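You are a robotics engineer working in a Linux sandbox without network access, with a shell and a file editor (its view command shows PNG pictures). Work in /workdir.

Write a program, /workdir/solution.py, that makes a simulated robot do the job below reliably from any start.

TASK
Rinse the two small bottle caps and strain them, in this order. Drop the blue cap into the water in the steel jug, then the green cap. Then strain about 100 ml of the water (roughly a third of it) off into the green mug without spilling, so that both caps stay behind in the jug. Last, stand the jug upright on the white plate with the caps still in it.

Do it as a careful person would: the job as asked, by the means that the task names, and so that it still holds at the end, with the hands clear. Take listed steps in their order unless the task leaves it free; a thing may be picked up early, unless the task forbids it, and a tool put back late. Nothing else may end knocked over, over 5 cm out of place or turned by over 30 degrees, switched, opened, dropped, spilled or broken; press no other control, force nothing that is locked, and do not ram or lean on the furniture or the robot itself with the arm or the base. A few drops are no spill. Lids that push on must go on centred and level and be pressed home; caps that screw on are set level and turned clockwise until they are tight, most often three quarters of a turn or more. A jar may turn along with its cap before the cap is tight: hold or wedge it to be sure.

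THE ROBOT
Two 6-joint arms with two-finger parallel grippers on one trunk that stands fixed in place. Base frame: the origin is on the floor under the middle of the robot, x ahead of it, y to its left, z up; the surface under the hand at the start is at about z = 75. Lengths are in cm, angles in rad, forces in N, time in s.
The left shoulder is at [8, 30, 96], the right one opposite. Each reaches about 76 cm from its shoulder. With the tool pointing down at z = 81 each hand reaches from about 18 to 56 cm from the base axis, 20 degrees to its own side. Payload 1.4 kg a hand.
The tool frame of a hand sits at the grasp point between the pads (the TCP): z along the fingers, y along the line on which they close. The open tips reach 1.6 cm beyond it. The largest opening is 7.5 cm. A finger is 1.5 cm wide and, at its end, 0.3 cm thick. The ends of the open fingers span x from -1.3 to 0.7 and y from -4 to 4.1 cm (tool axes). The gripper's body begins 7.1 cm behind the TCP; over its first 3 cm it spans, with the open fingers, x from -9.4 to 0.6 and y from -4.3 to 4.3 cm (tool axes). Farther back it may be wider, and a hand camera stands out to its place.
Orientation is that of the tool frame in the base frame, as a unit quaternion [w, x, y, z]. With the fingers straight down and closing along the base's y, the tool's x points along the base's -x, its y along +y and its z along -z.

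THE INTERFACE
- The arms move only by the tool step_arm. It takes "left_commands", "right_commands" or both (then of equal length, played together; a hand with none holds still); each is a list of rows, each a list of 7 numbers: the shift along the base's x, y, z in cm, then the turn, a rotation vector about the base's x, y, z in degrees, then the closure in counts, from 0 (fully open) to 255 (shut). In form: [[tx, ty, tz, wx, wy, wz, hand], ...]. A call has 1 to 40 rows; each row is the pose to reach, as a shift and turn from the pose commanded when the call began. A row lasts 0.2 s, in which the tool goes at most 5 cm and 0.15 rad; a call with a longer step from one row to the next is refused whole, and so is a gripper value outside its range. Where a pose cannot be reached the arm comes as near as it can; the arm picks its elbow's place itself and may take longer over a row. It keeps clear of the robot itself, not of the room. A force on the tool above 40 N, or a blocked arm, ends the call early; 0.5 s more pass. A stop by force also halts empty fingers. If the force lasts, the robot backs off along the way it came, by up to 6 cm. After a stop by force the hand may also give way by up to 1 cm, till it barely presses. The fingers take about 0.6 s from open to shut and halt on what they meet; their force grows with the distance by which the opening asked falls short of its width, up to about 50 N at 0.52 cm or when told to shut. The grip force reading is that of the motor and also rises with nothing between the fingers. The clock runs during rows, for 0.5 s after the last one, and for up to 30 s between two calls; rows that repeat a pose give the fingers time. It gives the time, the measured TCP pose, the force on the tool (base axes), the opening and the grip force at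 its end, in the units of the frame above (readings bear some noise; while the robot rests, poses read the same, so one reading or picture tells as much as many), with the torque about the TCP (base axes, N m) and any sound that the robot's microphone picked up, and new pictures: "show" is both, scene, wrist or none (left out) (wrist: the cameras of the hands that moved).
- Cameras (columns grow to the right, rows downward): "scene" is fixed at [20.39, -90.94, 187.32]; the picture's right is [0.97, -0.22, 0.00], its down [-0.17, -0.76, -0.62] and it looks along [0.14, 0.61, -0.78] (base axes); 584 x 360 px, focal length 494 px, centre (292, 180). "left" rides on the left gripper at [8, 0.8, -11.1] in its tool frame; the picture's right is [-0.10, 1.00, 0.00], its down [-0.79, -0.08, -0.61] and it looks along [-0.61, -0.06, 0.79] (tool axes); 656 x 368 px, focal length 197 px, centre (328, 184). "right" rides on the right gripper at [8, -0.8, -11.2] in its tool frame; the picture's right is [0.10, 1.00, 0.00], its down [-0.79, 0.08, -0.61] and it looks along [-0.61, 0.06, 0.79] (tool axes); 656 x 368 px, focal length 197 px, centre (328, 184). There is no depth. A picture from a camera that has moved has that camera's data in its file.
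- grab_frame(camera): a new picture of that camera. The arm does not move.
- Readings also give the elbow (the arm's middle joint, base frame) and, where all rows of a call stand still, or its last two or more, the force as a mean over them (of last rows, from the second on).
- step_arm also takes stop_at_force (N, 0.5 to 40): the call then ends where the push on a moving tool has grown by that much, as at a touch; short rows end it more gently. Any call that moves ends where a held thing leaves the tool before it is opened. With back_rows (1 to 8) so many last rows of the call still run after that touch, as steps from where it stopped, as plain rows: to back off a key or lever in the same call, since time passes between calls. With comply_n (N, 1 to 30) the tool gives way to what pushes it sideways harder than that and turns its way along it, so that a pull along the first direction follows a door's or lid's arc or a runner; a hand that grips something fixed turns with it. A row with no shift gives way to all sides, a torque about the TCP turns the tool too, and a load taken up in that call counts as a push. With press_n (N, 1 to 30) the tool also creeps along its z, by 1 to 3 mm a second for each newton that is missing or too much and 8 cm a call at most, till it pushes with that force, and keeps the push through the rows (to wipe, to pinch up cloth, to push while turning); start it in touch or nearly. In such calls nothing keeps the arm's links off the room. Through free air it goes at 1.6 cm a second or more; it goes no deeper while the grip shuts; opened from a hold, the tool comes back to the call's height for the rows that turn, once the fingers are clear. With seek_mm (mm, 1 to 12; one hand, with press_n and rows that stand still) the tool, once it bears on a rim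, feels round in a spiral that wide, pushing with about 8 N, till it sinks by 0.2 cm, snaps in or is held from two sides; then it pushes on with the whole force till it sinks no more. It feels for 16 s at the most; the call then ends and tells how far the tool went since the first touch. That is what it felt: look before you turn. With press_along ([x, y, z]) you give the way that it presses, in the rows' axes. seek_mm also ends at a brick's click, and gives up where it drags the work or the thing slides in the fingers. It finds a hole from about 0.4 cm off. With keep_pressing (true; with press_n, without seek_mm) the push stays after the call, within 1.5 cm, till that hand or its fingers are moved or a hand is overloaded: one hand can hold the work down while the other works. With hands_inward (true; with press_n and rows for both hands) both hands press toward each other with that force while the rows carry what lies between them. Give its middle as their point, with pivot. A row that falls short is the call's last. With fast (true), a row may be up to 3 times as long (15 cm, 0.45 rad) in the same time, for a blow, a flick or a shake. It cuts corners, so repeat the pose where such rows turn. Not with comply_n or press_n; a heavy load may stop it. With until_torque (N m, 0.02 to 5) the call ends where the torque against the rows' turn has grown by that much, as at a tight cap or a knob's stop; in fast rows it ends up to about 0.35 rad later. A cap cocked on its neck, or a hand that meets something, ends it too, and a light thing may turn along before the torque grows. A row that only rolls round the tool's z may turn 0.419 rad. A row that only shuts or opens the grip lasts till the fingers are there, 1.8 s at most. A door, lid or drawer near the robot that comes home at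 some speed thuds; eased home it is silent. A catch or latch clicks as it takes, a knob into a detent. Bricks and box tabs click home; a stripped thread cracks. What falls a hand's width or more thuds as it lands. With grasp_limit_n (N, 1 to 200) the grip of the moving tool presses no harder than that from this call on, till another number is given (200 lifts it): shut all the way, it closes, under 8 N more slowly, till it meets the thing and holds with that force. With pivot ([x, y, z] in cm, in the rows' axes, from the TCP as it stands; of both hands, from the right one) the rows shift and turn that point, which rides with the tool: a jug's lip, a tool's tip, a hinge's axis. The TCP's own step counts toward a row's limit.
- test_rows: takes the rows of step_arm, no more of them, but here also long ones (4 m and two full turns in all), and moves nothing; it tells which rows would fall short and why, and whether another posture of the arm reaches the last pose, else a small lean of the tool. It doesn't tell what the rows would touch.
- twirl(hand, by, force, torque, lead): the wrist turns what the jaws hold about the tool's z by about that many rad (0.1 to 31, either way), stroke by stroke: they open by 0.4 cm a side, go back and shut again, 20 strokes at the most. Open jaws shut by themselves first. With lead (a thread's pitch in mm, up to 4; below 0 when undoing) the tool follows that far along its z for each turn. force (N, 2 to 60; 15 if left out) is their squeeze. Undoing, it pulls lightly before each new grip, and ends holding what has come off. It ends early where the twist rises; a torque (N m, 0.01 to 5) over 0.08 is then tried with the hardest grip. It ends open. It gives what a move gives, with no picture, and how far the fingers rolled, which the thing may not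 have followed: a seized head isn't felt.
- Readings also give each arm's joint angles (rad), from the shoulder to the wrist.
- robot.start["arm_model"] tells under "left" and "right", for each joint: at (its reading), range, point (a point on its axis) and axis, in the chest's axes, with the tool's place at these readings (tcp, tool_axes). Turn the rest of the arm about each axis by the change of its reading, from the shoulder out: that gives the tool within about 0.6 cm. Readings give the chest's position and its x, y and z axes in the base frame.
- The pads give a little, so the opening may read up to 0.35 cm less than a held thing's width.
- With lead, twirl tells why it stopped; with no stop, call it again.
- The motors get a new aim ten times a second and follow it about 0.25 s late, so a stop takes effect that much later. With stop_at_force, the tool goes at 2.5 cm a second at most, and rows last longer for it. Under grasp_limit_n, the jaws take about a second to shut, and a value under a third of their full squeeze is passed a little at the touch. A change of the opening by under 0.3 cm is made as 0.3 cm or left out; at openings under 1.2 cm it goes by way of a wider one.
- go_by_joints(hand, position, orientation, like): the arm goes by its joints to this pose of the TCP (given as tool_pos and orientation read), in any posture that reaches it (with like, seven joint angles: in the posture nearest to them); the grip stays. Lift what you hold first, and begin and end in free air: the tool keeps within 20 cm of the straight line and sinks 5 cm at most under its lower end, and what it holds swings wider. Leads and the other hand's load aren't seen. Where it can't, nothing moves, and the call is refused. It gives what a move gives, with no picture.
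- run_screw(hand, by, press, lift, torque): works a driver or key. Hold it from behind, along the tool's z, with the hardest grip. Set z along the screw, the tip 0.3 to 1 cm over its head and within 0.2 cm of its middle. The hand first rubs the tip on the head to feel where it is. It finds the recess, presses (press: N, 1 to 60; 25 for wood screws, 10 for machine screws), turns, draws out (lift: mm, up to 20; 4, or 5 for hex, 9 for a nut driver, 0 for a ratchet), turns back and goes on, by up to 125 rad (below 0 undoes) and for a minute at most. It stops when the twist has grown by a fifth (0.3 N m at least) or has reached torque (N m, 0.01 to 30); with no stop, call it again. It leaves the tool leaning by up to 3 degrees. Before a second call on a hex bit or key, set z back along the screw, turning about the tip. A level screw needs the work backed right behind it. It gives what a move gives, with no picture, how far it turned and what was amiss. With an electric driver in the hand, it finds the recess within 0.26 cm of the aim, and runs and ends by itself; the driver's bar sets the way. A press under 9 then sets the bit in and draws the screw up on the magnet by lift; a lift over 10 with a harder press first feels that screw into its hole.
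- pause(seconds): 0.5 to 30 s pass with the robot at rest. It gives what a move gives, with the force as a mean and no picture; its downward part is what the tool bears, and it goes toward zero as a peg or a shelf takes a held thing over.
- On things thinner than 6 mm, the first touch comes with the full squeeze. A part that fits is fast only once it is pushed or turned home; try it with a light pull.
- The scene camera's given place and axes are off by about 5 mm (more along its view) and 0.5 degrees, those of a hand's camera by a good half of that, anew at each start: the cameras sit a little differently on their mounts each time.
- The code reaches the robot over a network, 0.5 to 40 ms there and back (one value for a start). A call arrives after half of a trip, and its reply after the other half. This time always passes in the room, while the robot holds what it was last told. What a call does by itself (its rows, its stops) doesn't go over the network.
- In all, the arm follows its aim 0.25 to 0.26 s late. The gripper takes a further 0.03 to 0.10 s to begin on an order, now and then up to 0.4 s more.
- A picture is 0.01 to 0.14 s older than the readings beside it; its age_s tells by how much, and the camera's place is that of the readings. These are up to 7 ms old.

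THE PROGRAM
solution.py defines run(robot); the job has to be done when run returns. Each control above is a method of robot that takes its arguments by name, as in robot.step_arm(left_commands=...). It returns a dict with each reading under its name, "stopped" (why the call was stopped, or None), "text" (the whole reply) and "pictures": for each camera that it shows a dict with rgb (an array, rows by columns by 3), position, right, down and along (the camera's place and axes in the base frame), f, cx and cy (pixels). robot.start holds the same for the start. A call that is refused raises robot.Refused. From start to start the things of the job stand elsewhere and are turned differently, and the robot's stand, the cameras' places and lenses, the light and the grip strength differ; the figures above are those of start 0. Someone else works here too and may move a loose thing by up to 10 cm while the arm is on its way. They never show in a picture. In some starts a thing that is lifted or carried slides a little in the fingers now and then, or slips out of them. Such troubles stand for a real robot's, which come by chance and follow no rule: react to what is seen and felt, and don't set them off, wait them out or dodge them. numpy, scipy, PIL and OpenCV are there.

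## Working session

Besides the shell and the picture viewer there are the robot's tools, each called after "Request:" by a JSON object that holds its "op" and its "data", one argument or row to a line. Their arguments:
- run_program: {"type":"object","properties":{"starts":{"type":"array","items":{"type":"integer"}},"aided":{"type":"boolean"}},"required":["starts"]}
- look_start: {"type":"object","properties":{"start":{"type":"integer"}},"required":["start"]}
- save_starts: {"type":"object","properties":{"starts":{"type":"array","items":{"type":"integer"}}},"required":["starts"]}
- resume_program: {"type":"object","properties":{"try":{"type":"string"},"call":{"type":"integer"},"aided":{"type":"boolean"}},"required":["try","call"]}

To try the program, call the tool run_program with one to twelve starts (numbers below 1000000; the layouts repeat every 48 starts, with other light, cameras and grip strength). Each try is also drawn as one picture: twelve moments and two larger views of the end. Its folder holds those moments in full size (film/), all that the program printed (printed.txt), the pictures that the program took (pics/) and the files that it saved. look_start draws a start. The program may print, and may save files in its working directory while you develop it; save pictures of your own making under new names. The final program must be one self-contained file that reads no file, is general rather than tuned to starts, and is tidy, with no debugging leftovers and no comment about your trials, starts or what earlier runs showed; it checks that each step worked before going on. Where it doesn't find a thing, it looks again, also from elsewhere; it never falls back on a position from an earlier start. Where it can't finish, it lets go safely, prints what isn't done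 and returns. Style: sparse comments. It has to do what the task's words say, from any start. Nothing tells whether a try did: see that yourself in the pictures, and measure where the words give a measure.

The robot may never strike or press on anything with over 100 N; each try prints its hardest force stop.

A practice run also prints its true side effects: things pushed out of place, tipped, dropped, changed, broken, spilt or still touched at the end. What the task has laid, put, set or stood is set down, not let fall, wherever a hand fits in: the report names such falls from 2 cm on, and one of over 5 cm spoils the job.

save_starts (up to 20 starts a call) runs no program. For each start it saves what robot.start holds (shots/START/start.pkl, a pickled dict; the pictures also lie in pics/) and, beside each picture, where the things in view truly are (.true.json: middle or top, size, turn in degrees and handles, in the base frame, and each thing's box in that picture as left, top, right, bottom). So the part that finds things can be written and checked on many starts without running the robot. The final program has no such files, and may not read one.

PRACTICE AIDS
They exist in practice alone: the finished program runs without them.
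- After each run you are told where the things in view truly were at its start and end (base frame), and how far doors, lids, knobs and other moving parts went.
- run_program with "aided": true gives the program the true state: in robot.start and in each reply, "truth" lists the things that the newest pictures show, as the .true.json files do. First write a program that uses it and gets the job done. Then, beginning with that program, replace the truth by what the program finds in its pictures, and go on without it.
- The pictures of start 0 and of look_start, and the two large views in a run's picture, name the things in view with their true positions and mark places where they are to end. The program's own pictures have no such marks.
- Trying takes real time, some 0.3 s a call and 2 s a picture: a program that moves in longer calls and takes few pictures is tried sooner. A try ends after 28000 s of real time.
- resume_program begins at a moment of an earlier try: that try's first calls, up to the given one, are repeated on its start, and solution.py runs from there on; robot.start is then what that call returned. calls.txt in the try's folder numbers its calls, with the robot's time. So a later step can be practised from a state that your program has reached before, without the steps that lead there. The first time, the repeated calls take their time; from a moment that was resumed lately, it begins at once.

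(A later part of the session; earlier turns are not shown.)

```bash
cd /workdir; cat dev/p4_arm.py dev/p5_cell.py dev/p6_caps.py
```

```text
# ---------------------------------------------------------------- arms

class Trouble(Exception):
    """A step that did not work."""


class Arm:
    """Moves in calibrated poses; joint angles are always those that the motors read."""
    WEIGHTS = np.array([45, 45, 35, 22, 17, 10])
    # How far the joints yield (rad per N m) to the arm's own weight and to a load.
    SAG = np.array([0, 0, 0, 0.006, 0.006, 0])
    GIVE = np.array([0.014, 0.014, 0.014, 0.1, 0.1, 0.1])

    def __init__(self, cell, name):
        self.cell, self.name, self.kin, self.cal = cell, name, cell.kinematics[name], cell.calibration
        self.side = 1 if name == "left" else -1
        self.friction = rad([0.2, 0.55, 0.28, 0.2, 0.3, 0.3])
        self.ways = np.zeros(6)
        self.closure = 0
        self.load, self.load_at = 0.0, np.zeros(3)
        self.rest = tool_pose(self.polar(28, rad(-50), 100), self.side * rad(50), 0)
        w, x, y, z = self.reading("orientation")
        tool = frame(Rotation.from_quat([x, y, z, w]).as_matrix(), self.reading("tool_pos"))
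        self.given_mount = inverse(tool) @ View(cell.last["pictures"][name]).pose

    def reading(self, what):
        return self.cell.last[f"{self.name}_{what}"]

    @property
    def other(self):
        return self.cell.arms["right" if self.name == "left" else "left"]

    @property
    def q(self):
        return np.array(self.reading("joint angles"))[Kinematics.JOINTS]

    @property
    def width(self):
        return self.reading("gripper_width")

    @property
    def mount(self):
        return self.cal.mount(self.name, self.given_mount)

    @property
    def pose(self):
        return self.fk(self.q, self.ways)

    def torques(self, q):
        return self.kin.torques(q, self.load, self.load_at)

    def bias(self, q, ways=0):
        return self.cal.bias(self.name, self.torques(q), ways)

    def fk(self, q, ways=0):
        return self.cal.foot(self.name) @ self.kin.fk(q + self.bias(q, ways))

    def ik(self, T, ways=0):
        q = self.kin.ik(inverse(self.cal.foot(self.name)) @ T)
        return None if q is None else q - self.bias(q, ways)

    def balls(self, q, width=None):
        balls = arm_balls(self.kin, q + self.bias(q), self.width if width is None else width)
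        return np.column_stack([apply(self.cal.foot(self.name), balls[:, :3]), balls[:, 3]])

    def polar(self, radius, inward, z):
        return self.kin.base + heading(-self.side * inward) * radius + UP * z

    def distance(self, point):
        return np.linalg.norm((point - self.kin.base)[:2])

    def outward(self, point):
        return bearing(point - self.kin.base)

    def step(self, rows, **options):
        robot = self.cell.robot
        try:
            self.cell.last = robot.step_arm(**{self.name + "_commands": rows}, **options)
        except robot.Refused as refusal:
            raise Trouble(f"a move was refused: {refusal}")
        return self.cell.last["stopped"]

    def aim(self, q, ways, load):
        """The pose to command so that friction and weight leave the joints at q."""
        own = self.kin.torques(q)
        extra = self.kin.torques(q, load, self.load_at) - own
        return self.kin.fk(q + self.friction * ways + self.SAG * own - self.GIVE * extra)

    def follow(self, path, load=None):
        """Goes through a list of joint angles, one a row, while what it bears changes to load."""
        q, ways = self.q, self.ways
        aims = [self.aim(q, ways, self.load)]
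        loads = np.linspace(self.load, self.load if load is None else load, len(path) + 1)[1:]
        for goal, kg in zip(path, loads):
            q, ways = goal, np.clip(ways + (goal - q) / 0.002, -1, 1)
            aims += between(aims[-1], self.aim(q, ways, kg), 4.8, 0.145)
        aims.append(aims[-1])
        reversal, self.ways, self.load = ways - self.ways, ways, loads[-1]
        for i in range(0, len(aims) - 1, 40):
            R, p = aims[i][:3, :3], aims[i][:3, 3]
            stopped = self.step([[*(T[:3, 3] - p).tolist(), *np.degrees(rotvec(T[:3, :3] @ R.T)).tolist(), self.closure]
                                 for T in aims[i + 1:i + 41]])
            if stopped:
                raise Trouble(f"the {self.name} arm was stopped: {stopped}")
        if not self.closure:
            self.friction = np.clip(self.friction + 0.06 * reversal * np.clip(q - self.q, -0.01, 0.01), 0, 0.02)

    def through(self, poses, load=None):
        path = [self.q]
        for T in poses:
            q = self.ik(T, self.ways)
            if q is None or self.kin.margin(q) < -0.01:
                raise Trouble(f"the {self.name} arm cannot reach that far")
            path += list(np.linspace(path[-1], q, int(abs(q - path[-1]).max() / 0.15) + 2)[1:])
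        self.follow(path[1:], load)

    def line(self, T, step=2.5, turn=0.1, load=None):
        self.through(between(self.pose, T, step, turn), load)

    def settle(self, T, tolerance=0.15):
        for _ in range(3):
            distance, angle = gap(self.pose, T)
            if distance < tolerance and angle < tolerance / 15:
                break
            self.line(T, 0.8, 0.04)

    def slack(self, q, obstacles, keep, floor, width=None):
        """Above zero where the arm stays clear of things by keep, of the table by floor, and of its joint stops."""
        if q is None:
            return -9.0
        margin = 30 * (self.kin.margin(q) - 0.04)
        if margin < -1:
            return margin
        balls = self.balls(q, width)
        low = headroom(balls) - floor
        return min(obstacles.room(balls) - keep, margin, low if low < 0 else 3.0)

    def effort(self, poses, obstacles, width):
        """A cost for close work at these poses: it grows as the room shrinks, and is infinite where there is none."""
        least = 3.0
        for T in poses:
            least = min(least, self.slack(self.ik(T), obstacles, 0.8, 0.0, width))
            if least < 0:
                return np.inf
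        return (3 - least) ** 2

    def travel(self, T, keep=4.0):
        """Goes to a pose by a free path."""
        obstacles = self.cell.obstacles(self)
        start, goal = self.q, self.ik(T)

        def slack(q):
            return self.slack(q, obstacles, keep, keep)

        def detour(dice):
            return (start + (goal - start) * dice.uniform() + dice.normal(size=6) * [0.25, 0.3, 0.3, 0.4, 0.3, 0.3]
                    + [0, -0.2, -0.1, -0.1, 0, 0])

        corners = goal is not None and route(start, goal, self.WEIGHTS, slack, detour)
        if not corners:
            raise Trouble(f"no free path for the {self.name} arm")
        path = []
        for a, b in zip(corners, corners[1:]):
            rows = max(abs(b - a)[[0, 4, 5]].sum() + abs((b - a)[1:4].sum()), abs(b - a) @ self.WEIGHTS / 35) / 0.12
            path += list(np.linspace(a, b, int(rows) + 2)[1:])
        self.follow(path)

    def rise(self, height):
        """Goes straight up till the tool is that far above the table."""
        T = self.pose
        if T[2, 3] < TABLE + height:
            self.line(shifted(T, UP * min(TABLE + height - T[2, 3], 13)))

    def park(self):
        if gap(self.pose, self.rest)[0] > 4:
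            self.travel(self.rest)

    def jaws(self, width, force=200):
        self.closure = int(round(255 * np.clip(1 - width / 7.5, 0, 1)))
        self.step([[0] * 6 + [self.closure]] * 3, grasp_limit_n=force)

    def look(self, learn=False):
        """A hand picture; with learn, the table in it also refines the calibration."""
        view = View(self.cell.robot.grab_frame(camera=self.name)["pictures"][self.name])
        tool = self.pose
        view.pose = tool @ self.mount
        view.hide(self.other.balls(self.other.q))
        for hull in hand_hulls(self.width):
            view.free &= 1 - view.outline(apply(tool, hull), 5)
        if learn:
            bare = view.without(self.cell.things)
            found = self.cal.map.locate(bare, tool[:3, 3], self.cal.doubt(self.name))
            if found:
                self.cal.add(self.name, (self.q, self.torques(self.q), self.ways), self.given_mount, bare.pose, *found)
                self.cal.fit()
                view.pose = self.pose @ self.mount
        return view

    def vantage(self, target, distance, slant):
        """A tool pose from which the camera sees the target, with the slant of its view in a range; or None."""
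        dice, obstacles = np.random.default_rng(len(self.cell.visits)), self.cell.obstacles(self)
        hand, here, options = inverse(self.mount), self.q, []
        for _ in range(2500):
            tilt, farther = dice.uniform(*slant), dice.uniform(1, 1.6)
            back = heading(dice.uniform(-np.pi, np.pi)) * np.sin(tilt) + UP * np.cos(tilt)
            ray = unit([dice.uniform(-0.8, 0.8), dice.uniform(-0.52, -0.42), 1])
            R = rot(back * dice.uniform(-np.pi, np.pi)) @ rot(unit(np.cross(ray, -back)) * np.arccos(-ray @ back))
            eye = target + back * distance * farther
            T = frame(R, eye) @ hand
            q = self.ik(T)
            if q is not None and self.kin.margin(q) > 0.08:
                stale = sum(np.linalg.norm(eye - old) < 8 for old in self.cell.visits)
                cost = np.linalg.norm((q - here) * self.WEIGHTS) + 60 * abs(ray[0]) + 100 * farther + 60 * stale
                options.append((cost, q, eye, T))
        aimed_at = [name for name, T in self.cell.things.items() if np.linalg.norm((T[:3, 3] - target)[:2]) < 4]
        screens = self.cell.obstacles(self, aimed_at)
        for _, q, eye, T in sorted(options, key=lambda option: option[0]):
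            sight = np.column_stack([np.linspace(eye, target, 12)[:-2], np.linspace(0, 1.5, 10)])
            if self.slack(q, obstacles, 3.5, 8) > 0 and screens.room(sight) > 0:
                return T
        return None


# ---------------------------------------------------------------- the workplace

class Cell:
    """The robot, its calibration and what is known about the things on the table."""
    # Radius, inward angle, height, azimuth from the radius and lean of the poses that calibrate an arm.
    ROUND = [(42, -5, 94, 80, 25), (44, 30, 94, -90, -15), (50, 10, 100, -30, 25), (48, 40, 94, 70, 25),
             (44, 50, 96, 100, -15), (34, 15, 94, 100, -15), (34, 30, 94, -10, 25), (34, 5, 94, -100, -15)]
    SWEEP = [(40, 0), (58, 25), (58, -22), (36, -30), (36, 30), (66, 0), (26, 0), (52, 45), (52, -45)]
    SURE = {"blue": 0.35, "green": 0.35, "mug": 0.2, "plate": 0.4, "jug": 0.5}
    # The table's near edge may face any of these ways.
    EDGE = np.array([heading(a) for a in rad(np.arange(-40, 41, 10))])
    HEIGHT = {"blue": 1, "green": 1, "mug": 6, "plate": 1, "jug": 9}

    def __init__(self, robot):
        self.robot, self.last = robot, robot.start
        chest = np.array(robot.start["chest position"])
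        self.kinematics = {name: Kinematics(robot.start["arm_model"][name], chest) for name in ("left", "right")}
        self.calibration = Calibration(self.kinematics)
        self.arms = {name: Arm(self, name) for name in self.kinematics}
        self.things = {}
        self.visits = []
        self.brink = np.full(len(self.EDGE), np.inf)

    def place(self, name):
        return self.things[name][:3, 3]

    def note(self, name, T):
        self.things[name] = T
        self.brink = np.minimum(self.brink, self.EDGE @ T[:3, 3] - min(COLUMNS[name][0][1], 6))

    def supports(self, point, radius):
        """Whether the table is sure to be under a disc, judged by where things have stood."""
        return (self.EDGE @ point - radius > self.brink).all()

    def obstacles(self, arm, skip=(), alone=False):
        """What is in an arm's way; alone counts on the other arm being parked."""
        things = {name: T for name, T in self.things.items() if name not in skip}
        other = arm.other
        return Obstacles(things, other.balls(other.ik(other.rest) if alone else other.q))

    def scene(self):
        view = View(self.robot.grab_frame(camera="scene")["pictures"]["scene"])
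        if self.calibration.scene is not None:
            view.pose = self.calibration.scene.pose
        for arm in self.arms.values():
            view.hide(arm.balls(arm.q))
        return view

    def calibrate(self):
        for arm in self.arms.values():
            arm.line(shifted(arm.pose, UP * 11))
        for arm in self.arms.values():
            arm.park()
        scene = self.scene()
        scene.rgb = (scene.rgb + self.scene().rgb) / 2
        self.calibration.begin(scene)
        for name in EDGES:
            self.spot(name, [scene])
        for arm in self.arms.values():
            for radius, inward, z, azimuth, lean in self.ROUND:
                arm.travel(tool_pose(arm.polar(radius, rad(inward), z), -arm.side * rad(inward + azimuth), rad(lean)))
                arm.look(learn=True)
            arm.park()
        for name in list(self.things):
            self.spot(name, [scene])

    def survey(self):
        if self.calibration.scene is None:
            self.calibrate()
        for name in ("jug", "mug", "plate"):
            self.study(name)

    def clear(self):
        for arm in self.arms.values():
            arm.rise(14)
            arm.park()

    def nearest(self, point):
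        return min(self.arms.values(), key=lambda arm: arm.distance(point))

    def unobstructed(self, name, views):
        """The pictures with what other tall things cover masked."""
        tall = {other: T for other, T in self.things.items() if other != name and other in ("jug", "mug")}
        return [view.without(tall) for view in views]

    def spot(self, name, views, anywhere=False):
        """Notes where the pictures show a thing; False if they do not."""
        views = self.unobstructed(name, views)
        known = name in self.things
        T, score = find(views, name, self.place(name) if known else None)
        if score < self.SURE[name] and known and anywhere:
            T, score = find(views, name)
        if score > self.SURE[name]:
            self.note(name, T)
        return score > self.SURE[name]

    def moved(self, name, views):
        """Whether the pictures show that a thing has left its place. Its new place is noted if they show that too."""
        views, before, sure = self.unobstructed(name, views), self.things[name], self.SURE[name]
        near, credit, hidden = find_near(views, name, before)
        if credit > sure and gap(near, before)[0] > 1.2:
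            self.note(name, near)
        credit += 1.2 * sure * hidden
        T, score = find(views, name, before[:3, 3])
        if score > max(sure, credit + 0.15) and gap(T, before)[0] > 1.2:
            self.note(name, T)
        return self.things[name] is not before or credit < 0.6 * sure

    def glance(self, skip=(), busy=None):
        """Keeps track of things, and tells whether any has been moved."""
        scene, changed = self.scene(), False
        for name, before in list(self.things.items()):
            if name not in skip and self.moved(name, [scene]):
                if self.things[name] is before and name not in CAP_SIZE:
                    self.study(name, busy)
                changed |= gap(self.things[name], before)[0] > 1.2
        return changed

    def peek(self, arm, target, distance=20.0, slant=(20, 40)):
        """A picture of a point from a place that has not been tried in vain, or None."""
        T = arm.vantage(target, distance, rad(slant))
        if T is None:
            return None
        arm.travel(T)
        view = arm.look(learn=True)
        self.visits.append(view.eye)
        return view

    def study(self, name, busy=None, slant=(20, 40)):
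        """Takes a close look at a thing with a hand that is not busy, and searches the table if need be."""
        self.visits = []
        hints = 2 * (name in self.things)
        sweep = list(self.SWEEP)
        for _ in range(16):
            if not hints and not sweep:
                break
            target = self.place(name) + UP * self.HEIGHT[name] if hints else np.array([*sweep.pop(0), TABLE + 4])
            arm = busy.other if busy else self.nearest(target)
            if not busy:
                arm.other.park()
            view = self.peek(arm, target, 20.0 if hints else 28.0, slant) or self.peek(arm, target, 28.0, (0, 55))
            if view and self.spot(name, [view], anywhere=True):
                if np.linalg.norm((self.place(name) - target)[:2]) < 5:
                    return view
                hints = 1
            elif hints == 2 and self.spot(name, [self.scene()], anywhere=True) or hints:
                hints -= 1
        raise Trouble(f"cannot find the {name}")


# ---------------------------------------------------------------- the caps

def cheapest(options, complaint):
    """The option whose first item, its cost, is least."""
    best = min(options, key=lambda option: option[0], default=[np.inf])
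    if not np.isfinite(best[0]):
        raise Trouble(complaint)
    return best


class Cap:
    OPENING, FORCE = 5.5, 14

    def __init__(self, cell, name):
        self.cell, self.name = cell, name
        self.diameter = 2 * CAP_SIZE[name][0]
        self.arm = self.picked_at = None

    def held(self):
        return self.arm is not None and self.arm.closure == 255 and self.arm.width > 0.8

    def drop_options(self, arm):
        """Tool poses with the fingertips just inside the jug's mouth."""
        mouth = self.cell.place("jug") + UP * (JUG_HEIGHT - 0.3)
        obstacles = self.cell.obstacles(arm, ("jug", self.name), alone=True)
        for lean in rad([5, 20, 35, 45]):
            T = tips_at(mouth, arm.outward(mouth), lean)
            yield 3 * lean + arm.effort([T, shifted(T, UP * 6)], obstacles, 4.0), T

    def grasp_options(self):
        centre = self.cell.place(self.name)
        on_plate = np.linalg.norm(centre - self.cell.place("plate"))
        skip = [self.name] + ["plate"] * int(on_plate < PLATE_RADIUS)
        if "plate" in skip:
            centre = centre + UP * np.interp(on_plate, [4.5, PLATE_RADIUS - 1.5], [PLATE_FLOOR, PLATE_HEIGHT])
        for arm in self.cell.arms.values():
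            onward = min(cost for cost, _ in self.drop_options(arm)) + arm.distance(centre) / 10
            obstacles = self.cell.obstacles(arm, skip, alone=True)
            for lean in rad([0, 15, 30, 45]):
                for turn in rad(np.arange(-120, 121, 15)):
                    # A leaning finger meets the cap with the lower corner of its tip.
                    azimuth = arm.outward(centre) + turn
                    T = tips_at(centre + UP * 0.25 + (UP + heading(azimuth)) * 0.75 * np.sin(lean), azimuth, lean)
                    way = [shifted(T, UP * z) for z in (0.2, 4, 8, 13)]
                    cost = onward + 5 * lean + abs(turn) + arm.effort(way, obstacles, self.OPENING)
                    yield cost, arm, T, 13 - 6 * lean

    def pick(self):
        cell, name = self.cell, self.name
        _, arm, T, hover = cheapest(self.grasp_options(), f"no room to grasp the {name} cap")
        self.arm = arm
        planned = cell.place(name)
        arm.other.park()
        arm.jaws(self.OPENING)
        arm.travel(shifted(T, UP * hover))
        if cell.glance([name], arm):
            raise Trouble(f"things around the {name} cap are not where they were")
        arm.other.park()
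        for height in (3.0, 0.0):
            if not cell.spot(name, [arm.look(learn=True)]) or np.linalg.norm(cell.place(name) - planned) > 1.5:
                raise Trouble(f"the {name} cap is not where it was")
            self.picked_at = shifted(T, cell.place(name) - planned)
            arm.line(shifted(self.picked_at, UP * height), 1.0 + height / 2)
        arm.settle(self.picked_at)
        arm.jaws(0, self.FORCE)
        if not 0.8 < arm.width < self.diameter + 0.5:
            arm.jaws(self.OPENING)
            raise Trouble(f"missed the {name} cap")
        arm.line(shifted(self.picked_at, UP * 13), 2.0)

    def drop(self):
        cell, arm = self.cell, self.arm
        cell.glance([self.name], arm)
        arm.other.park()
        _, T = cheapest(self.drop_options(arm), "the jug is out of reach")
        planned = cell.things["jug"]
        arm.travel(shifted(T, UP * 6))
        J, score, _ = find_near([arm.look()], "jug", planned)
        if score < cell.SURE["jug"] or gap(J, planned)[0] > 1.2:
            if not cell.spot("jug", [cell.scene()]):
                cell.study("jug", busy=arm)
                arm.other.park()
            J = cell.things["jug"]
            if gap(J, planned)[0] > 1.5:
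                raise Trouble("the jug is not where it was")
        goal = shifted(T, J[:3, 3] - planned[:3, 3])
        for height in (1.8, 0.0):
            arm.line(shifted(goal, UP * height), 1.2)
            arm.settle(shifted(goal, UP * height), 0.25)
        if not self.held():
            raise Trouble(f"lost the {self.name} cap")
        arm.jaws(arm.width + 1.0)
        arm.line(shifted(arm.pose, UP * 7))
        arm.jaws(7.5)

    def in_jug(self, let_go_inside):
        """Looks into the jug. A cap let go inside it also counts if it is hidden there and shows nowhere else."""
        cell = self.cell
        views = []
        for slant in ((0, 7), (5, 14)):
            views.append(cell.study("jug", slant=slant))
            if shows_inside(views[-1], cell.things["jug"], self.name) > 2:
                return True
        return let_go_inside and not any(cell.spot(self.name, [view], True) for view in views + [cell.scene()])

    def rinse(self):
        cell, name = self.cell, self.name
        if not self.held():
            cell.glance()
            if self.arm or name not in cell.things:
                seen = cell.spot(name, [cell.scene()], anywhere=True)
                if not seen and self.picked_at is not None and self.in_jug(False):
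                    return cell.things.pop(name)
                cell.study(name)
            self.pick()
        self.drop()
        if not self.in_jug(True):
            raise Trouble(f"the {name} cap is not in the jug")
        cell.things.pop(name)

    def recover(self):
        if self.arm:
            self.arm.rise(16)
            if not self.held():
                self.arm.jaws(7.5)

    def let_go(self):
        if self.held():
            self.arm.travel(shifted(self.picked_at, UP * 13))
            self.arm.line(shifted(self.picked_at, UP * 0.2), 1.5)
            self.arm.jaws(self.OPENING)
        self.recover()
```

```bash
cd /workdir; cat dev/p7_jug.py dev/p8_run.py
```

```text
# ---------------------------------------------------------------- the jug

# The tool's pose and the way back from it in the jug's frame, the opening to come in with and the range that it reads
# when shut, and a cost.
Grip = namedtuple("Grip", "on_handle pose back opening widths cost")
# Only a pinch on the handle's edges can pour. A pinch on the rim turns the jug when its handle cannot be reached.
HANDLE_GRIPS = [Grip(True, tool_pose([x, 0, z], np.pi, rad(lean)), np.array([4, 0, 3]), 4.5, (0.9, 1.8), cost)
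                for lean, x, z, cost in ((65, 5.6, 5.9, 0.5), (55, 5.65, 5.8, 0), (45, 5.75, 5.9, 0.5))]
RIM_GRIPS = [Grip(False, tips_at(heading(at) * (JUG_MOUTH - 0.1) + heading(at + along) * (1.5 * lean - 0.5) + UP * 8.4,
                                 at + along, lean), UP * 4.5, 2.4, (0.1, 1.6), 3 + 8 * abs(lean - 0.25))
             for at in rad([-110, -85, -60, 60, 85, 110]) for along in rad([-90, 90]) for lean in rad([5, 20, 35])]

Pour = namedtuple("Pour", "azimuth skew rise")


def pour_pose(mug, pour, tilt):
    """The jug tilted toward the azimuth, its spout turned aside by skew; the lip nears the mug as it tilts."""
    toward = heading(pour.azimuth)
    J = frame(rot(np.cross(UP, toward) * tilt) @ rot(UP * (pour.azimuth + np.pi + pour.skew)), np.zeros(3))
    lip = apply(J, (JUG_LIP + heading(np.pi - pour.skew) * JUG_MOUTH + UP * JUG_HEIGHT) / 2)
    short = np.interp(tilt, rad([0, 15, 38]), [8 + 2 * pour.rise, 6.5 + 2 * pour.rise, 1.6])
    height = np.interp(tilt, rad([0, 38, 62]), [14.5, 14.6 + pour.rise, 12.7 + pour.rise / 2])
    return shifted(J, mug - toward * short + UP * height - lip)


class Jug:
    LIFT = 3.5
    # Millilitres. Only too little can be put right, so the first pour assumes a well filled jug.
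    WANTED, LEAST, FULLEST = 100.0, 88.0, 345.0

    def __init__(self, cell):
        self.cell = cell
        self.arm = self.grip = self.as_taken = self.camera = self.first_droop = None
        self.droop = 0.0
        self.water, self.poured, self.measured = self.FULLEST, 0.0, True

    # ------------------------------------------------------------ choosing grips

    def skin_room(self, J, obstacles):
        return obstacles.room(np.column_stack([apply(J, JUG_SKIN), np.full(len(JUG_SKIN), 0.5)]))

    def grip_cost(self, arm, grip, J, obstacles):
        T = J @ grip.pose
        back = shifted(T, J[:3, :3] @ grip.back)
        return arm.effort([T, back, shifted(T, UP * self.LIFT), shifted(back, UP * 5)], obstacles, grip.opening)

    def pour_options(self, arm, tool):
        mug = self.cell.place("mug")
        obstacles = self.cell.obstacles(arm, ("jug",), alone=True)
        for skew in rad([0, 12, -12, 24, -24, 34, -34]):
            for azimuth in arm.outward(mug) + rad(np.arange(-100, 101, 10)):
                for rise in (0.0, 1.5):
                    pour = Pour(azimuth, skew, rise)
                    poses = [pour_pose(mug, pour, tilt) for tilt in rad([67, 0, 15, 27, 38, 52])]
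                    cost = arm.effort([J @ tool for J in poses], obstacles, 1.5)
                    if np.isinf(cost):
                        break
                    if min(self.skin_room(J, obstacles) for J in poses) > 0.7:
                        yield cost + 15 * abs(skew) + rise, pour
                        break

    def plate_options(self, arm, tool):
        plate = self.cell.place("plate")
        obstacles = self.cell.obstacles(arm, ("jug", "plate"), alone=True)
        grip = HANDLE_GRIPS[0]._replace(pose=tool)
        for short in (0.0, 1.5):
            for turn in rad(np.arange(-75, 76, 15)):
                out = arm.outward(plate)
                J = standing(plate - heading(out) * short, out + np.pi + turn, PLATE_FLOOR)
                if self.skin_room(J, obstacles) > 1:
                    yield self.grip_cost(arm, grip, J, obstacles) + abs(turn) + 4 * short, J

    def resting_places(self):
        """Free spots on the table with every heading of the jug."""
        obstacles = self.cell.obstacles(self.cell.arms["left"], ("jug",), alone=True)
        poses = (standing((x, y), yaw) for x, y, yaw in
                 grid(np.arange(32, 61, 4), np.arange(-24, 29, 4), rad(np.arange(0, 360, 20))))
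        return [J for J in poses if self.cell.supports(J[:3, 3], JUG_FOOT) and self.skin_room(J, obstacles) > 3]

    def plan(self, options):
        """The first grip on the way to one for which there are options, and where it has to leave the jug, if at all."""
        cell, J = self.cell, self.cell.things["jug"]
        obstacles = {arm: cell.obstacles(arm, ("jug",), alone=True) for arm in cell.arms.values()}

        def use(arm, tool):
            return min((cost for cost, _ in options(arm, tool)), default=np.inf)

        goals = [(grip.cost + use(arm, grip.pose), arm, grip) for arm in obstacles for grip in HANDLE_GRIPS]
        goals = sorted((goal for goal in goals if np.isfinite(goal[0])), key=lambda goal: goal[0])[:3]
        if self.arm:
            starts = [(0.0, self.arm, self.grip)]
            plans = [(use(self.arm, self.in_hand), self.arm, self.grip, None)] * self.grip.on_handle
        else:
            starts = [(grip.cost + self.grip_cost(arm, grip, J, obstacles[arm]), arm, grip)
                      for arm in obstacles for grip in HANDLE_GRIPS + RIM_GRIPS]
            starts = sorted((start for start in starts if np.isfinite(start[0])), key=lambda start: start[0])[:8]
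            plans = [(cost + self.grip_cost(arm, grip, J, obstacles[arm]), arm, grip, None)
                     for cost, arm, grip in goals]
        least = min((plan[0] for plan in plans), default=np.inf)
        regrip = 4.0
        if goals and starts and least > starts[0][0] + goals[0][0] + regrip:
            for P in sorted(self.resting_places(), key=lambda P: gap(P, J) @ np.array([1, 6])):
                way = regrip + gap(P, J) @ np.array([1, 6]) / 15
                if starts[0][0] + goals[0][0] + way > least:
                    break
                onward = min(cost + self.grip_cost(arm, grip, P, obstacles[arm]) for cost, arm, grip in goals)
                for cost, arm, grip in starts:
                    if cost + way + onward < least:
                        cost += way + onward + self.grip_cost(arm, grip, P, obstacles[arm])
                        plans.append((cost, arm, grip, P))
                        least = min(least, cost)
        return cheapest(plans, "no way to hold the jug for this")[1:]

    # ------------------------------------------------------------ handling

    @property
    def in_hand(self):
        """The tool's pose in the jug's frame."""
        return inverse(drooped(self.droop)) @ self.as_taken

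    def held(self):
        return self.arm is not None and self.grip.widths[0] < self.arm.width < self.grip.widths[1]

    def update(self):
        """Notes where the held jug is, by the holding hand's picture of how it hangs. Gives that picture."""
        if not self.held():
            raise Trouble("the jug is not in the fingers")
        view = self.arm.look()
        if self.grip.on_handle:
            own = copy.copy(view)
            own.pose = self.camera
            seen = jug_droop(own, (self.first_droop or 0) + self.droop)
            if self.first_droop is None:
                self.first_droop = seen
            elif seen is not None and abs(seen - self.first_droop - self.droop) > rad(1.2):
                self.droop = seen - self.first_droop
        self.cell.things["jug"] = self.arm.pose @ inverse(self.in_hand)
        return view

    def take(self, arm, grip):
        cell = self.cell
        J = cell.things["jug"]
        T = J @ grip.pose
        back = shifted(T, J[:3, :3] @ grip.back)
        arm.other.park()
        arm.jaws(grip.opening)
        arm.travel(shifted(back, UP * 5))
        arm.line(back, 1.5)
        arm.settle(back, 0.3)
        if cell.moved("jug", [cell.scene()] + [arm.look()] * (not grip.on_handle)):
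            arm.line(shifted(back, UP * 5))
            raise Trouble("the jug is not where it was")
        arm.line(T, 0.8)
        arm.settle(T, 0.2)
        self.arm, self.grip, self.droop, self.first_droop = arm, grip, 0.0, None
        self.as_taken = inverse(J) @ arm.pose
        self.camera = self.as_taken @ arm.mount
        if gap(arm.pose, T)[0] > 0.8:
            self.release()
            raise Trouble("something is in the way of the hand")
        arm.jaws(0)
        self.update()
        arm.load_at = apply(inverse(grip.pose), [0, 0, 4])
        arm.through([shifted(T, UP * z) for z in np.linspace(0, 0.8, 8)], load=JUG_KG + 0.3 - self.poured / 1000)
        arm.line(shifted(T, UP * self.LIFT), 0.7)
        arm.settle(shifted(T, UP * self.LIFT), 0.3)
        self.update()

    def carry(self, goal):
        """Takes the jug, upright and low, to a pose above the table."""
        arm = self.arm
        obstacles = self.cell.obstacles(arm, ("jug",))
        weights = np.array([50, 1, 1, 12])

        def coordinates(J):
            out = arm.outward(J[:3, 3])
            return np.array([out, arm.distance(J[:3, 3]), J[2, 3] - TABLE, bearing(J[:3, 0]) - out])

        def pose(x):
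            return standing(arm.kin.base + heading(x[0]) * x[1], x[0] + x[3], x[2])

        def slack(x):
            room = self.skin_room(pose(x), obstacles) - 0.7
            return room if room < -1 else min(room, arm.slack(arm.ik(pose(x) @ self.in_hand), obstacles, 1.2, 1.0))

        self.update()
        if gap(self.cell.things["jug"], goal) @ np.array([1, 15]) < 0.8:
            return
        start, end = coordinates(self.cell.things["jug"]), coordinates(goal)
        facing = bearing(self.in_hand[:3, 1]) - np.pi / 2
        start[3], end[3] = wrap(start[3] + facing) - facing, wrap(end[3] + facing) - facing

        def detour(dice):
            via = start + (end - start) * dice.uniform() + dice.normal(size=4) * [0.2, 8, 0, 0.4]
            return np.r_[via[:2], dice.choice([self.LIFT, self.LIFT, 8, 12]), via[3]]

        corners = route(start, end, weights, slack, detour)
        if not corners:
            raise Trouble("no free path for the jug")
        way = [pose(x) for a, b in zip(corners, corners[1:])
               for x in np.linspace(a, b, int(np.linalg.norm((b - a) * weights) / 1.3) + 2)[1:]]
        for stretch in np.array_split(way, len(way) // 16 + 1):
            arm.through(stretch @ self.in_hand)
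            self.update()
        arm.settle(goal @ self.in_hand, 0.3)
        self.update()

    def set_down(self, J):
        arm = self.arm

        def tool():
            """The tool's pose with the jug at J, on its toe if it droops so far that the hand would touch the table."""
            hand = hand_balls(arm.width)
            for lean in rad(np.arange(0, 25, 2)):
                T = J @ turned(self.in_hand, [0, -lean, 0], np.array([-JUG_FOOT, 0, 0]))
                if headroom(np.column_stack([apply(T, hand[:, :3]), hand[:, 3]])) > 0.4:
                    break
            return T

        arm.line(shifted(tool(), UP * 1.2), 0.7)
        self.update()
        T = tool()
        arm.settle(shifted(T, UP * 0.8), 0.25)
        arm.line(T, 0.25)
        arm.through([T] * 8, load=0.0)
        self.cell.things["jug"] = J
        self.release()

    def release(self):
        arm, grip = self.arm, self.grip
        self.arm, arm.load = None, 0.0
        arm.jaws(grip.opening)
        T = arm.pose
        back = shifted(T, self.cell.things["jug"][:3, :3] @ grip.back)
        arm.through(between(T, back, 1.0, 0.1) + between(back, shifted(back, UP * 5), 2.0, 0.1))
        arm.jaws(7.5)

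    def put_down(self):
        """Stands the jug at the nearest free place."""
        self.update()
        J, obstacles = self.cell.things["jug"], self.cell.obstacles(self.arm, ("jug",), alone=True)
        self.arm.other.park()
        for P in sorted(self.resting_places(), key=lambda P: gap(P, J) @ np.array([1, 10])):
            if self.grip_cost(self.arm, self.grip, P, obstacles) < 5:
                self.carry(shifted(P, UP * self.LIFT))
                return self.set_down(P)
        raise Trouble("no free place for the jug")

    def hold_for(self, options):
        """Gets the jug into a grip for which there are options, by way of the table if need be."""
        cell = self.cell
        if self.arm and self.droop > rad(10):
            self.put_down()
        for _ in range(4):
            cell.glance(["jug"], self.arm)
            if not self.arm:
                cell.study("jug")
            arm, grip, rest = self.plan(options)
            arm.other.park()
            if not self.arm:
                self.take(arm, grip)
            if rest is None:
                return
            self.carry(shifted(rest, UP * self.LIFT))
            cell.glance(["jug"], arm)
            if self.skin_room(rest, cell.obstacles(arm, ("jug",))) > 1:
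                self.set_down(rest)
        raise Trouble("no grip on the jug will do")

    # ------------------------------------------------------------ water

    def gauge(self, arm):
        """The millilitres in the mug as this hand sees them from several sides, or None."""
        cell, curves = self.cell, []
        cell.visits = []
        for _ in range(4):
            view = cell.peek(arm, cell.place("mug") + UP * 8, 20.0, (22, 38))
            if view is None or not cell.spot("mug", [view]):
                break
            curves.append(blue_steps(cell.unobstructed("mug", [view])[0], cell.things["mug"]))
            water = mug_water(curves)
            if water is not None:
                return water
        return None

    def measure(self):
        """Looks into the mug, with the jug put down if the free hand cannot."""
        cell = self.cell
        water = self.arm and self.gauge(self.arm.other)
        if water is None:
            if self.arm:
                self.put_down()
            cell.study("mug")
            water = self.gauge(cell.nearest(cell.place("mug")))
        if water is None or water == 0 and self.water < 200:
            raise Trouble("cannot see the water in the mug")
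        self.poured, self.measured = water, True

    def tip(self, pour, keep):
        """Tilts the jug over the mug till it can hold only that much, and rights it again."""
        cell, arm, mug = self.cell, self.arm, self.cell.place("mug")
        tilts = rad(np.arange(72, 37, -1))
        holds = [water_kept(pour_pose(mug, pour, tilt)) for tilt in tilts]
        dry, nearly, last = np.interp([self.water + 55, keep + 28, keep], holds, tilts)

        def tilt():
            return np.arccos(min((arm.pose @ inverse(self.in_hand))[2, 2], 1))

        def sweep(goal, step):
            angles = np.linspace(tilt(), goal, int(abs(goal - tilt()) / rad(step)) + 2)[1:]
            poses = [pour_pose(mug, pour, angle) @ self.in_hand for angle in angles]
            arm.through(poses)
            return poses[-1]

        try:
            sweep(dry - rad(6), 2.2)
            self.update()
            arm.settle(sweep(dry, 1.5))
            if cell.moved("mug", [self.update(), cell.scene()]):
                raise Trouble("the mug is not where it was")
            self.measured = False
            sweep(nearly, 0.7)
            self.update()
            if tilt() < last:
                arm.settle(sweep(last, 0.7), 0.12)
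                cell.last = cell.robot.pause(seconds=2.5)
                self.update()
                self.water = min(self.water, water_kept(cell.things["jug"]))
        finally:
            if self.held():
                sweep(max(tilt() - rad(12), 0), 1.5)
                sweep(min(tilt(), rad(20)), 2.2)
                self.update()
                arm.settle(sweep(0, 2.2), 0.3)
        self.update()

    def strain(self):
        cell = self.cell
        for _ in range(6):
            if not self.measured:
                self.measure()
            if self.poured > self.LEAST:
                return print(f"about {self.poured:.0f} ml are in the mug")
            self.hold_for(self.pour_options)
            _, pour = cheapest(self.pour_options(self.arm, self.in_hand), "the mug is out of reach")
            self.carry(pour_pose(cell.place("mug"), pour, 0))
            if not cell.moved("mug", [self.update(), cell.scene()]):
                # A mug that seems empty after a pour may hold a little.
                unseen = 40 * (self.water < self.FULLEST and not self.poured)
                self.tip(pour, self.water - 0.95 * (self.WANTED - self.poured - unseen))
        raise Trouble("too little water came out")

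    def serve(self):
        cell = self.cell
        if self.arm or not self.near_plate() or not self.on_plate():
            self.hold_for(self.plate_options)
            _, J = cheapest(self.plate_options(self.arm, self.in_hand), "the plate is out of reach")
            self.carry(shifted(J, UP * self.LIFT))
            if cell.moved("plate", [cell.scene()]):
                raise Trouble("the plate is not where it was")
            self.set_down(J)
            if not self.on_plate():
                raise Trouble("the jug does not stand on the plate")

    def near_plate(self):
        return np.linalg.norm((self.cell.place("jug") - self.cell.place("plate"))[:2]) < 3.5

    def on_plate(self):
        view = self.cell.study("jug", slant=(0, 12))
        self.cell.moved("plate", [view, self.cell.scene()])
        return self.near_plate()

    def recover(self):
        if self.held():
            self.put_down()
        elif self.arm:
            self.release()
        self.cell.clear()


# ---------------------------------------------------------------- the job

def persist(step, recover, tries):
    """Repeats a step till it works. Gives the last trouble if it never does."""
    for _ in range(tries):
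        try:
            step()
            return None
        except Trouble as trouble:
            last = trouble
            print(f"trouble: {trouble}")
        try:
            recover()
        except Trouble as trouble:
            print(f"trouble: {trouble}")
    return last


def work(cell, first=0):
    blue, green, jug = Cap(cell, "blue"), Cap(cell, "green"), Jug(cell)
    steps = [("find the jug, the mug and the plate", cell.survey, cell.clear, cell.clear),
             ("drop the blue cap into the jug", blue.rinse, blue.recover, blue.let_go),
             ("drop the green cap into the jug", green.rinse, green.recover, green.let_go),
             ("strain 100 ml into the mug", jug.strain, jug.recover, jug.recover),
             ("stand the jug on the plate", jug.serve, jug.recover, jug.recover)]
    for i, (_, step, recover, let_go) in list(enumerate(steps))[first:]:
        trouble = persist(step, recover, 7)
        if trouble:
            persist(let_go, recover, 2)
            print(f"gave up ({trouble}); not done: " + ", ".join(what for what, *_ in steps[i:]))
            return
    persist(cell.clear, lambda: None, 2)
    print("done")


def run(robot):
    work(Cell(robot))
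```

```bash
cd /workdir; cat dev/xdev.py dev/x10.py dev/x9.py dev/x11.py dev/plan_test.py
```

```text
import pickle, time
LOG, TRUTH, MOVES, CALLS, SEEN = [], {}, [], [0], {}
np.set_printoptions(precision=2, suppress=True, linewidth=190)
T0 = time.time()
NOW = [0.0]
_print = print


def print(*a):
    _print("%3d %5.0fs %4.0fr" % (CALLS[0], NOW[0], time.time() - T0), *a)


def _note(reply):
    NOW[0] = reply.get("time", NOW[0])
    for t in reply.get("truth", []):
        n = {3.2: 'blue', 2.7: 'green', 11.6: 'mug', 12.5: 'jug', 20.0: 'plate'}.get(t['size'][0], t["name"])
        if n in TRUTH and n in ("mug", "plate") and np.linalg.norm(np.subtract(t["centre"], TRUTH[n]["centre"])) > 0.3:
            print("   TRUTH", n, "went", TRUTH[n]["centre"], "->", t["centre"])
        TRUTH[n], SEEN[n] = t, CALLS[0]
    return reply


def tpose(n):
    t = TRUTH[n]
    c = np.array(t["centre"]) - heading(rad(t["yaw"])) * (1.85 if n in ("jug", "mug") else 0)
    return standing(c, rad(t["yaw"]))


def err(P, n):
    if n not in TRUTH:
        return ""
    T = tpose(n)
    return np.r_[P[:2, 3] - T[:2, 3], np.degrees(wrap(bearing(P[:3, 0]) - bearing(T[:3, 0]))) * (n in ("jug", "mug"))]


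def jt(J=None):
    if "jug" not in TRUTH:
        return "" if J is None else "J %s tilt %.1f" % (J[:3, 3], np.degrees(np.arccos(J[2, 2])))
    t = TRUTH["jug"]
    s = "true %s yaw %s tilt %s (call %d)" % (t["centre"], t["yaw"], t["tilt"], SEEN.get("jug", -1))
    if J is not None:
        s += " | believed %s yaw %.0f tilt %.1f" % (apply(J, [1.85, 0, 5.5]), np.degrees(bearing(J[:3, 0])), np.degrees(np.arccos(min(1, J[2, 2]))))
    return s


def keep(cell, tag, v):
    v.index = len(LOG)
    LOG.append(dict(tag=tag, jpg=cv2.imencode(".jpg", v.rgb.astype(np.uint8), [cv2.IMWRITE_JPEG_QUALITY, 98, cv2.IMWRITE_JPEG_SAMPLING_FACTOR, cv2.IMWRITE_JPEG_SAMPLING_FACTOR_444])[1], pose=v.pose, f=v.f, centre=v.centre, free=np.packbits(v.free), time=cell.last["time"], truth=dict(TRUTH),
                    things=dict(cell.things), tools={h: a.pose for h, a in cell.arms.items()}, widths={h: a.width for h, a in cell.arms.items()}, calls=CALLS[0], notes=[]))


class Spy:
    def __init__(self, robot):
        self._r = robot

    def __getattr__(self, k):
        a = getattr(self._r, k)
        if k in ("step_arm", "grab_frame", "pause"):
            def call(**kw):
                CALLS[0] += 1
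                r = _note(a(**kw))
                if k != "grab_frame" and (r.get("sound") or r.get("stopped")):
                    print("   [", r.get("sound"), r.get("stopped"), "]")
                return r
            return call
        return a


def wrapped(cls, name):
    def deco(f):
        inner = getattr(cls, name)
        setattr(cls, name, lambda self, *a, **kw: f(inner, self, *a, **kw))
    return deco


@wrapped(Arm, "look")
def _(inner, self, learn=False):
    n, before = len(self.cal.shots), self.pose
    v = inner(self, learn)
    if len(self.cal.shots) == n and learn:
        print("   look", len(LOG), self.name, "not located")
    elif self.cal.count(self.name) > 8 and gap(before, self.pose)[0] > 0.15:
        print("   look", len(LOG), self.name, "shift", self.pose[:3, 3] - before[:3, 3])
    keep(self.cell, self.name, v)
    return v


@wrapped(Cell, "scene")
def _(inner, self):
    v = inner(self)
    keep(self, "scene", v)
    return v


@wrapped(Arm, "step")
def _(inner, self, rows, **kw):
    if not hasattr(self, "cmd"):
        self.cmd = self.aim(self.q, self.ways, 0.0)
    r = inner(self, rows, **kw)
    x = np.array(rows[-1])
    self.cmd = frame(rot(rad(x[3:6])) @ self.cmd[:3, :3], self.cmd[:3, 3] + x[:3])
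    MOVES.append(dict(arm=self.name, cmd=self.kin.ik(self.cmd), q=self.q, ways=self.ways, load=self.load, own=self.kin.torques(self.q), all=self.torques(self.q), call=CALLS[0], force=self.reading("force"), width=self.width))
    return r


@wrapped(Arm, "through")
def _(inner, self, poses, load=None):
    inner(self, poses, load)
    d, a = gap(self.pose, poses[-1])
    if d > 0.6 or a > rad(1.5):
        print("   off", self.name, self.pose[:3, 3] - poses[-1][:3, 3], "%.1f deg" % np.degrees(a), "load %.2f" % self.load)


@wrapped(Arm, "jaws")
def _(inner, self, width, force=200):
    inner(self, width, force)
    if width == 0:
        print("   shut", self.name, self.width, self.reading("grip_force"))


_find, _near, _droop, _steps, _water, _inside = find, find_near, jug_droop, blue_steps, mug_water, shows_inside


def note(views, *what):
    for v in views:
        if hasattr(v, "index"):
            LOG[v.index]["notes"].append(what)
    return [getattr(v, "index", -1) for v in views]


def find(views, name, *a, **kw):
    T, s = _find(views, name, *a, **kw)
    i = note(views, name, T, s)
    if len(a) < 3 and not QUIET:
        print("   find", i, name, "%.2f" % s, T[:2, 3], err(T, name))
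    return T, s


QUIET = []


def find_near(views, name, T):
    r = _near(views, name, T)
    if not QUIET:
        print("   near", [getattr(v, "index", -1) for v in views], name, "%.2f hidden %.2f" % r[1:], r[0][:2, 3] - T[:2, 3], err(r[0], name))
    return r


@wrapped(Cell, "moved")
def _(inner, self, name, views):
    QUIET.append(1)
    before = self.things[name]
    r = inner(self, name, views)
    QUIET.pop()
    _, s, h = _near(self.unobstructed(name, views), name, before)
    if r or s + 1.2 * self.SURE[name] * h < self.SURE[name] or len(views) > 1:
        print("   moved?", [v.index for v in views], name, r, "near %.2f hidden %.2f" % (s, h), self.place(name)[:2] - before[:2, 3], err(self.things[name], name))
    return r


def jug_droop(view, expected):
    a = _droop(view, expected)
    note([view], "droop", view.pose, expected, a)
    DROOP[0] = a
    return a


DROOP = [None]


@wrapped(Jug, "update")
def _(inner, self):
    DROOP[0] = None
    v = inner(self)
    t = TRUTH.get("jug", {})
    J = self.cell.things["jug"]
    print("   hang", v.index, "seen", None if DROOP[0] is None or self.first_droop is None else round(np.degrees(DROOP[0] - self.first_droop), 1), "droop %.1f tilt %.1f" % (np.degrees(self.droop), np.degrees(np.arccos(min(1, J[2, 2])))),
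          "true", t.get("tilt"), t and np.subtract(apply(J, [1.85, 0, 5.5]), t["centre"]))
    return v


def blue_steps(view, T):
    c = _steps(view, T)
    s = np.nan_to_num(c)
    print("   steps", note([view], "steps", T, c), "peak %.3f at %.0f ml, from %.1f" % (s.max(), 39.6 * (MUG_LEVELS[np.argmax(s)] - MUG_FLOOR), MUG_LEVELS[np.argmax(np.isfinite(c))]))
    return c


def shows_inside(view, J, name):
    a = _inside(view, J, name)
    print("   inside", note([view], "inside", J, name, a), name, "%.1f" % a, TRUTH.get(name, {}).get("centre", ""))
    return a


def gname(grip):
    T = grip.pose
    return "%s lean %.0f at %.0f" % ("handle" if grip.on_handle else "rim", np.degrees(np.arccos(-T[2, 2])), np.degrees(bearing(T[:3, 3])))


@wrapped(Jug, "plan")
def _(inner, self, options):
    t = time.time()
    arm, grip, rest = inner(self, options)
    print("plan", options.__name__, arm.name, gname(grip), None if rest is None else (rest[:2, 3], round(np.degrees(bearing(rest[:3, 0])))), "%.1fs" % (time.time() - t))
    return arm, grip, rest


@wrapped(Jug, "tip")
def _(inner, self, pour, keep):
    print("tip az %.0f skew %.0f rise %.1f water %.0f keep %.0f" % (np.degrees(wrap(pour.azimuth - self.arm.outward(self.cell.place("mug")))), np.degrees(pour.skew), pour.rise, self.water, keep))
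    inner(self, pour, keep)


@wrapped(Jug, "measure")
def _(inner, self):
    inner(self)
    print("MUG %.0f kept %.0f sum %.0f" % (self.poured, self.water, self.poured + self.water))


def dump(cell, name, **more):
    c = cell.calibration
    state = dict(things=cell.things, calls=CALLS[0], truth=TRUTH, **more,
                 arms={h: {k: v for k, v in a.__dict__.items() if k not in ("cell", "cal", "kin")} for h, a in cell.arms.items()})
    state["cal"] = dict(x=c.x, shots=c.shots, given=c.scene_given, scene={k: v for k, v in c.scene.__dict__.items() if k != "cache"})
    state["start"] = {k: v for k, v in cell.robot.start.items() if k in ("arm_model", "chest position", "left_orientation", "right_orientation", "left_tool_pos", "right_tool_pos")}
    state["start"]["pictures"] = {h: dict(p, rgb=np.zeros((2, 2, 3))) for h, p in cell.robot.start["pictures"].items()}
    pickle.dump(state, open(name + ".pkl", "wb"))
    print("== dumped", name, "at call", CALLS[0])


def restore(robot, path):
    state = pickle.load(open(path, "rb"))
    now = robot.start
    robot = Spy(robot)
    robot.start = state["start"]
    cell = Cell(robot)
    cell.last = now
    c, s = cell.calibration, state["cal"]
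    v = View.__new__(View)
    v.__dict__.update(s["scene"], cache={})
    c.begin(v)
    c.x, c.shots, c.scene_given = s["x"], s["shots"], s["given"]
    cell.things = state["things"]
    cell.brink = state.get("brink", cell.brink)
    TRUTH.update(state["truth"])
    CALLS[0] = state["calls"]
    for h, a in cell.arms.items():
        a.__dict__.update(state["arms"][h])
        a.load = a.load or 0.0
    return cell


def save():
    pickle.dump((LOG, MOVES), open("log.pkl", "wb"))


def traced(cls, name):
    inner = getattr(cls, name)
    def f(self, *a, **kw):
        print(">>", cls.__name__, getattr(self, "name", ""), name, *[getattr(x, "name", x) for x in a if isinstance(x, (str, Arm))])
        r = inner(self, *a, **kw)
        if cls is Jug and name in ("set_down",):
            print("   after", name, jt(self.cell.things["jug"]), self.arm and self.arm.width)
        return r
    setattr(cls, name, f)


for _c, _ns in ((Cap, "pick drop in_jug"), (Jug, "take carry set_down put_down measure tip strain serve"), (Cell, "study")):
    for _n in _ns.split():
        traced(_c, _n)


def empty_mug(cell, arms=None):
    """Practice only: the spill report then tells what was in the mug."""
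    mug = cell.place("mug")
    best = []
    for arm in arms or cell.arms.values():
        obstacles = cell.obstacles(arm, ("mug",))
        out = arm.outward(mug)
        ear = bearing(cell.things["mug"][:3, 0])
        for side, lean, high in grid([-1, 1], rad([25, 40, 55]), [12, 18]):
            at = mug + heading(out + side * np.pi / 2) * 3.7 + UP * 7.3 - heading(out) * (1.5 * lean - 0.3)
            T = tips_at(at + heading(out) * 1.5, out, lean)
            up = tool_pose(at + UP * high, out, rad(90))
            way = [T, shifted(T, UP * 5), up] + [turned(up, heading(out) * a * side, up[:3, 3]) for a in rad([40, 80, 112])]
            if all(arm.ik(P) is not None and arm.kin.margin(arm.ik(P)) > 0.02 for P in way):
                room = min(obstacles.room(arm.balls(arm.ik(P), 3)) for P in way)
                best.append((-min(room, 3) + lean + high / 20 + 2 * (abs(wrap(out + side * np.pi / 2 - ear)) < 0.6), arm, way))
    _, arm, way = min(best, key=lambda b: b[0])
    print("emptying the mug with", arm.name, _)
    arm.jaws(3.0)
    arm.travel(way[1], 2.0)
    arm.line(way[0], 1.0)
    arm.jaws(0)
    for P in way[1:]:
        arm.line(P, 2, 0.12)
    cell.robot.pause(seconds=3)
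    print("mug", TRUTH.get("mug"))


def run(robot):
    _note(robot.start)
    cell = Cell(Spy(robot))
    survey, strain = cell.survey, Jug.strain
    def first():
        survey()
        dump(cell, "s1", brink=cell.brink)
    cell.survey = first
    def second(self):
        if "s2" not in SEEN:
            SEEN["s2"] = 1
            dump(cell, "s2", brink=cell.brink)
        strain(self)
    Jug.strain = second
    try:
        work(cell)
        dump(cell, "s9", brink=cell.brink)
    finally:
        save()


def run(robot):
    cell = restore(robot, "/workdir/runs/007_start6/s1.pkl")
    try:
        work(cell)
    finally:
        save()


def run(robot):
    cell = restore(robot, "/workdir/runs/014_start2/s1.pkl")
    del cell.things["blue"], cell.things["green"], cell.things["jug"]
    empty_mug(cell)
import sys;sys.path.insert(0,'dev')
from lib import *
import types
def tp(T,n):
    t=T[n];c=np.array(t['centre'])-heading(rad(t['yaw']))*(1.85 if n in('jug','mug') else 0);return standing(c,rad(t['yaw']))
def gname(grip):
    T = grip.pose
    return "%s%.0f@%.0f" % ("H" if grip.opening > 4 else "R", np.degrees(np.arccos(-T[2, 2])), np.degrees(bearing(T[:3, 3])))
def mk(s):
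    d,T=shot(s);cell=Cell(types.SimpleNamespace(start=d));[cell.note(n,tp(T,n)) for n in T];return cell
def story(cell):
    out=[]
    for n in('blue','green'):
        c,a,T,_=cheapest(Cap(cell,n).grasp_options(),n);out.append('%s %s%.0f c%.0f'%(n[0],a.name[0],np.degrees(np.arccos(-T[2,2])),c));del cell.things[n]
    jug=Jug(cell)
    for opt in(jug.pour_options,jug.plate_options):
        for _ in range(3):
            a,g,rest=jug.plan(opt);out.append(a.name[0]+gname(g))
            if rest is None:
                jug.arm,jug.grip,jug.as_taken=a,g,g.pose;break
            cell.things['jug']=rest;jug.arm=None;out.append('->%s %.0f'%(rest[:2,3],np.degrees(bearing(rest[:3,0]))))
        c,p=cheapest(opt(a,g.pose),'x')
        if isinstance(p,Pour):
            out.append('POUR az%.0f sk%.0f r%.1f c%.1f |'%(np.degrees(p.azimuth-a.outward(cell.place('mug'))),np.degrees(p.skew),p.rise,c));cell.things['jug']=pour_pose(cell.place('mug'),p,0)
        else: out.append('PLATE c%.1f'%c)
    return out
if __name__=='__main__':
  for s in eval(sys.argv[1]):
    t=time.time()
    try: print(s,*story(mk(s)),'%.0fs'%(time.time()-t),flush=True)
    except Trouble as e: print(s,'TROUBLE',e,flush=True)
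```

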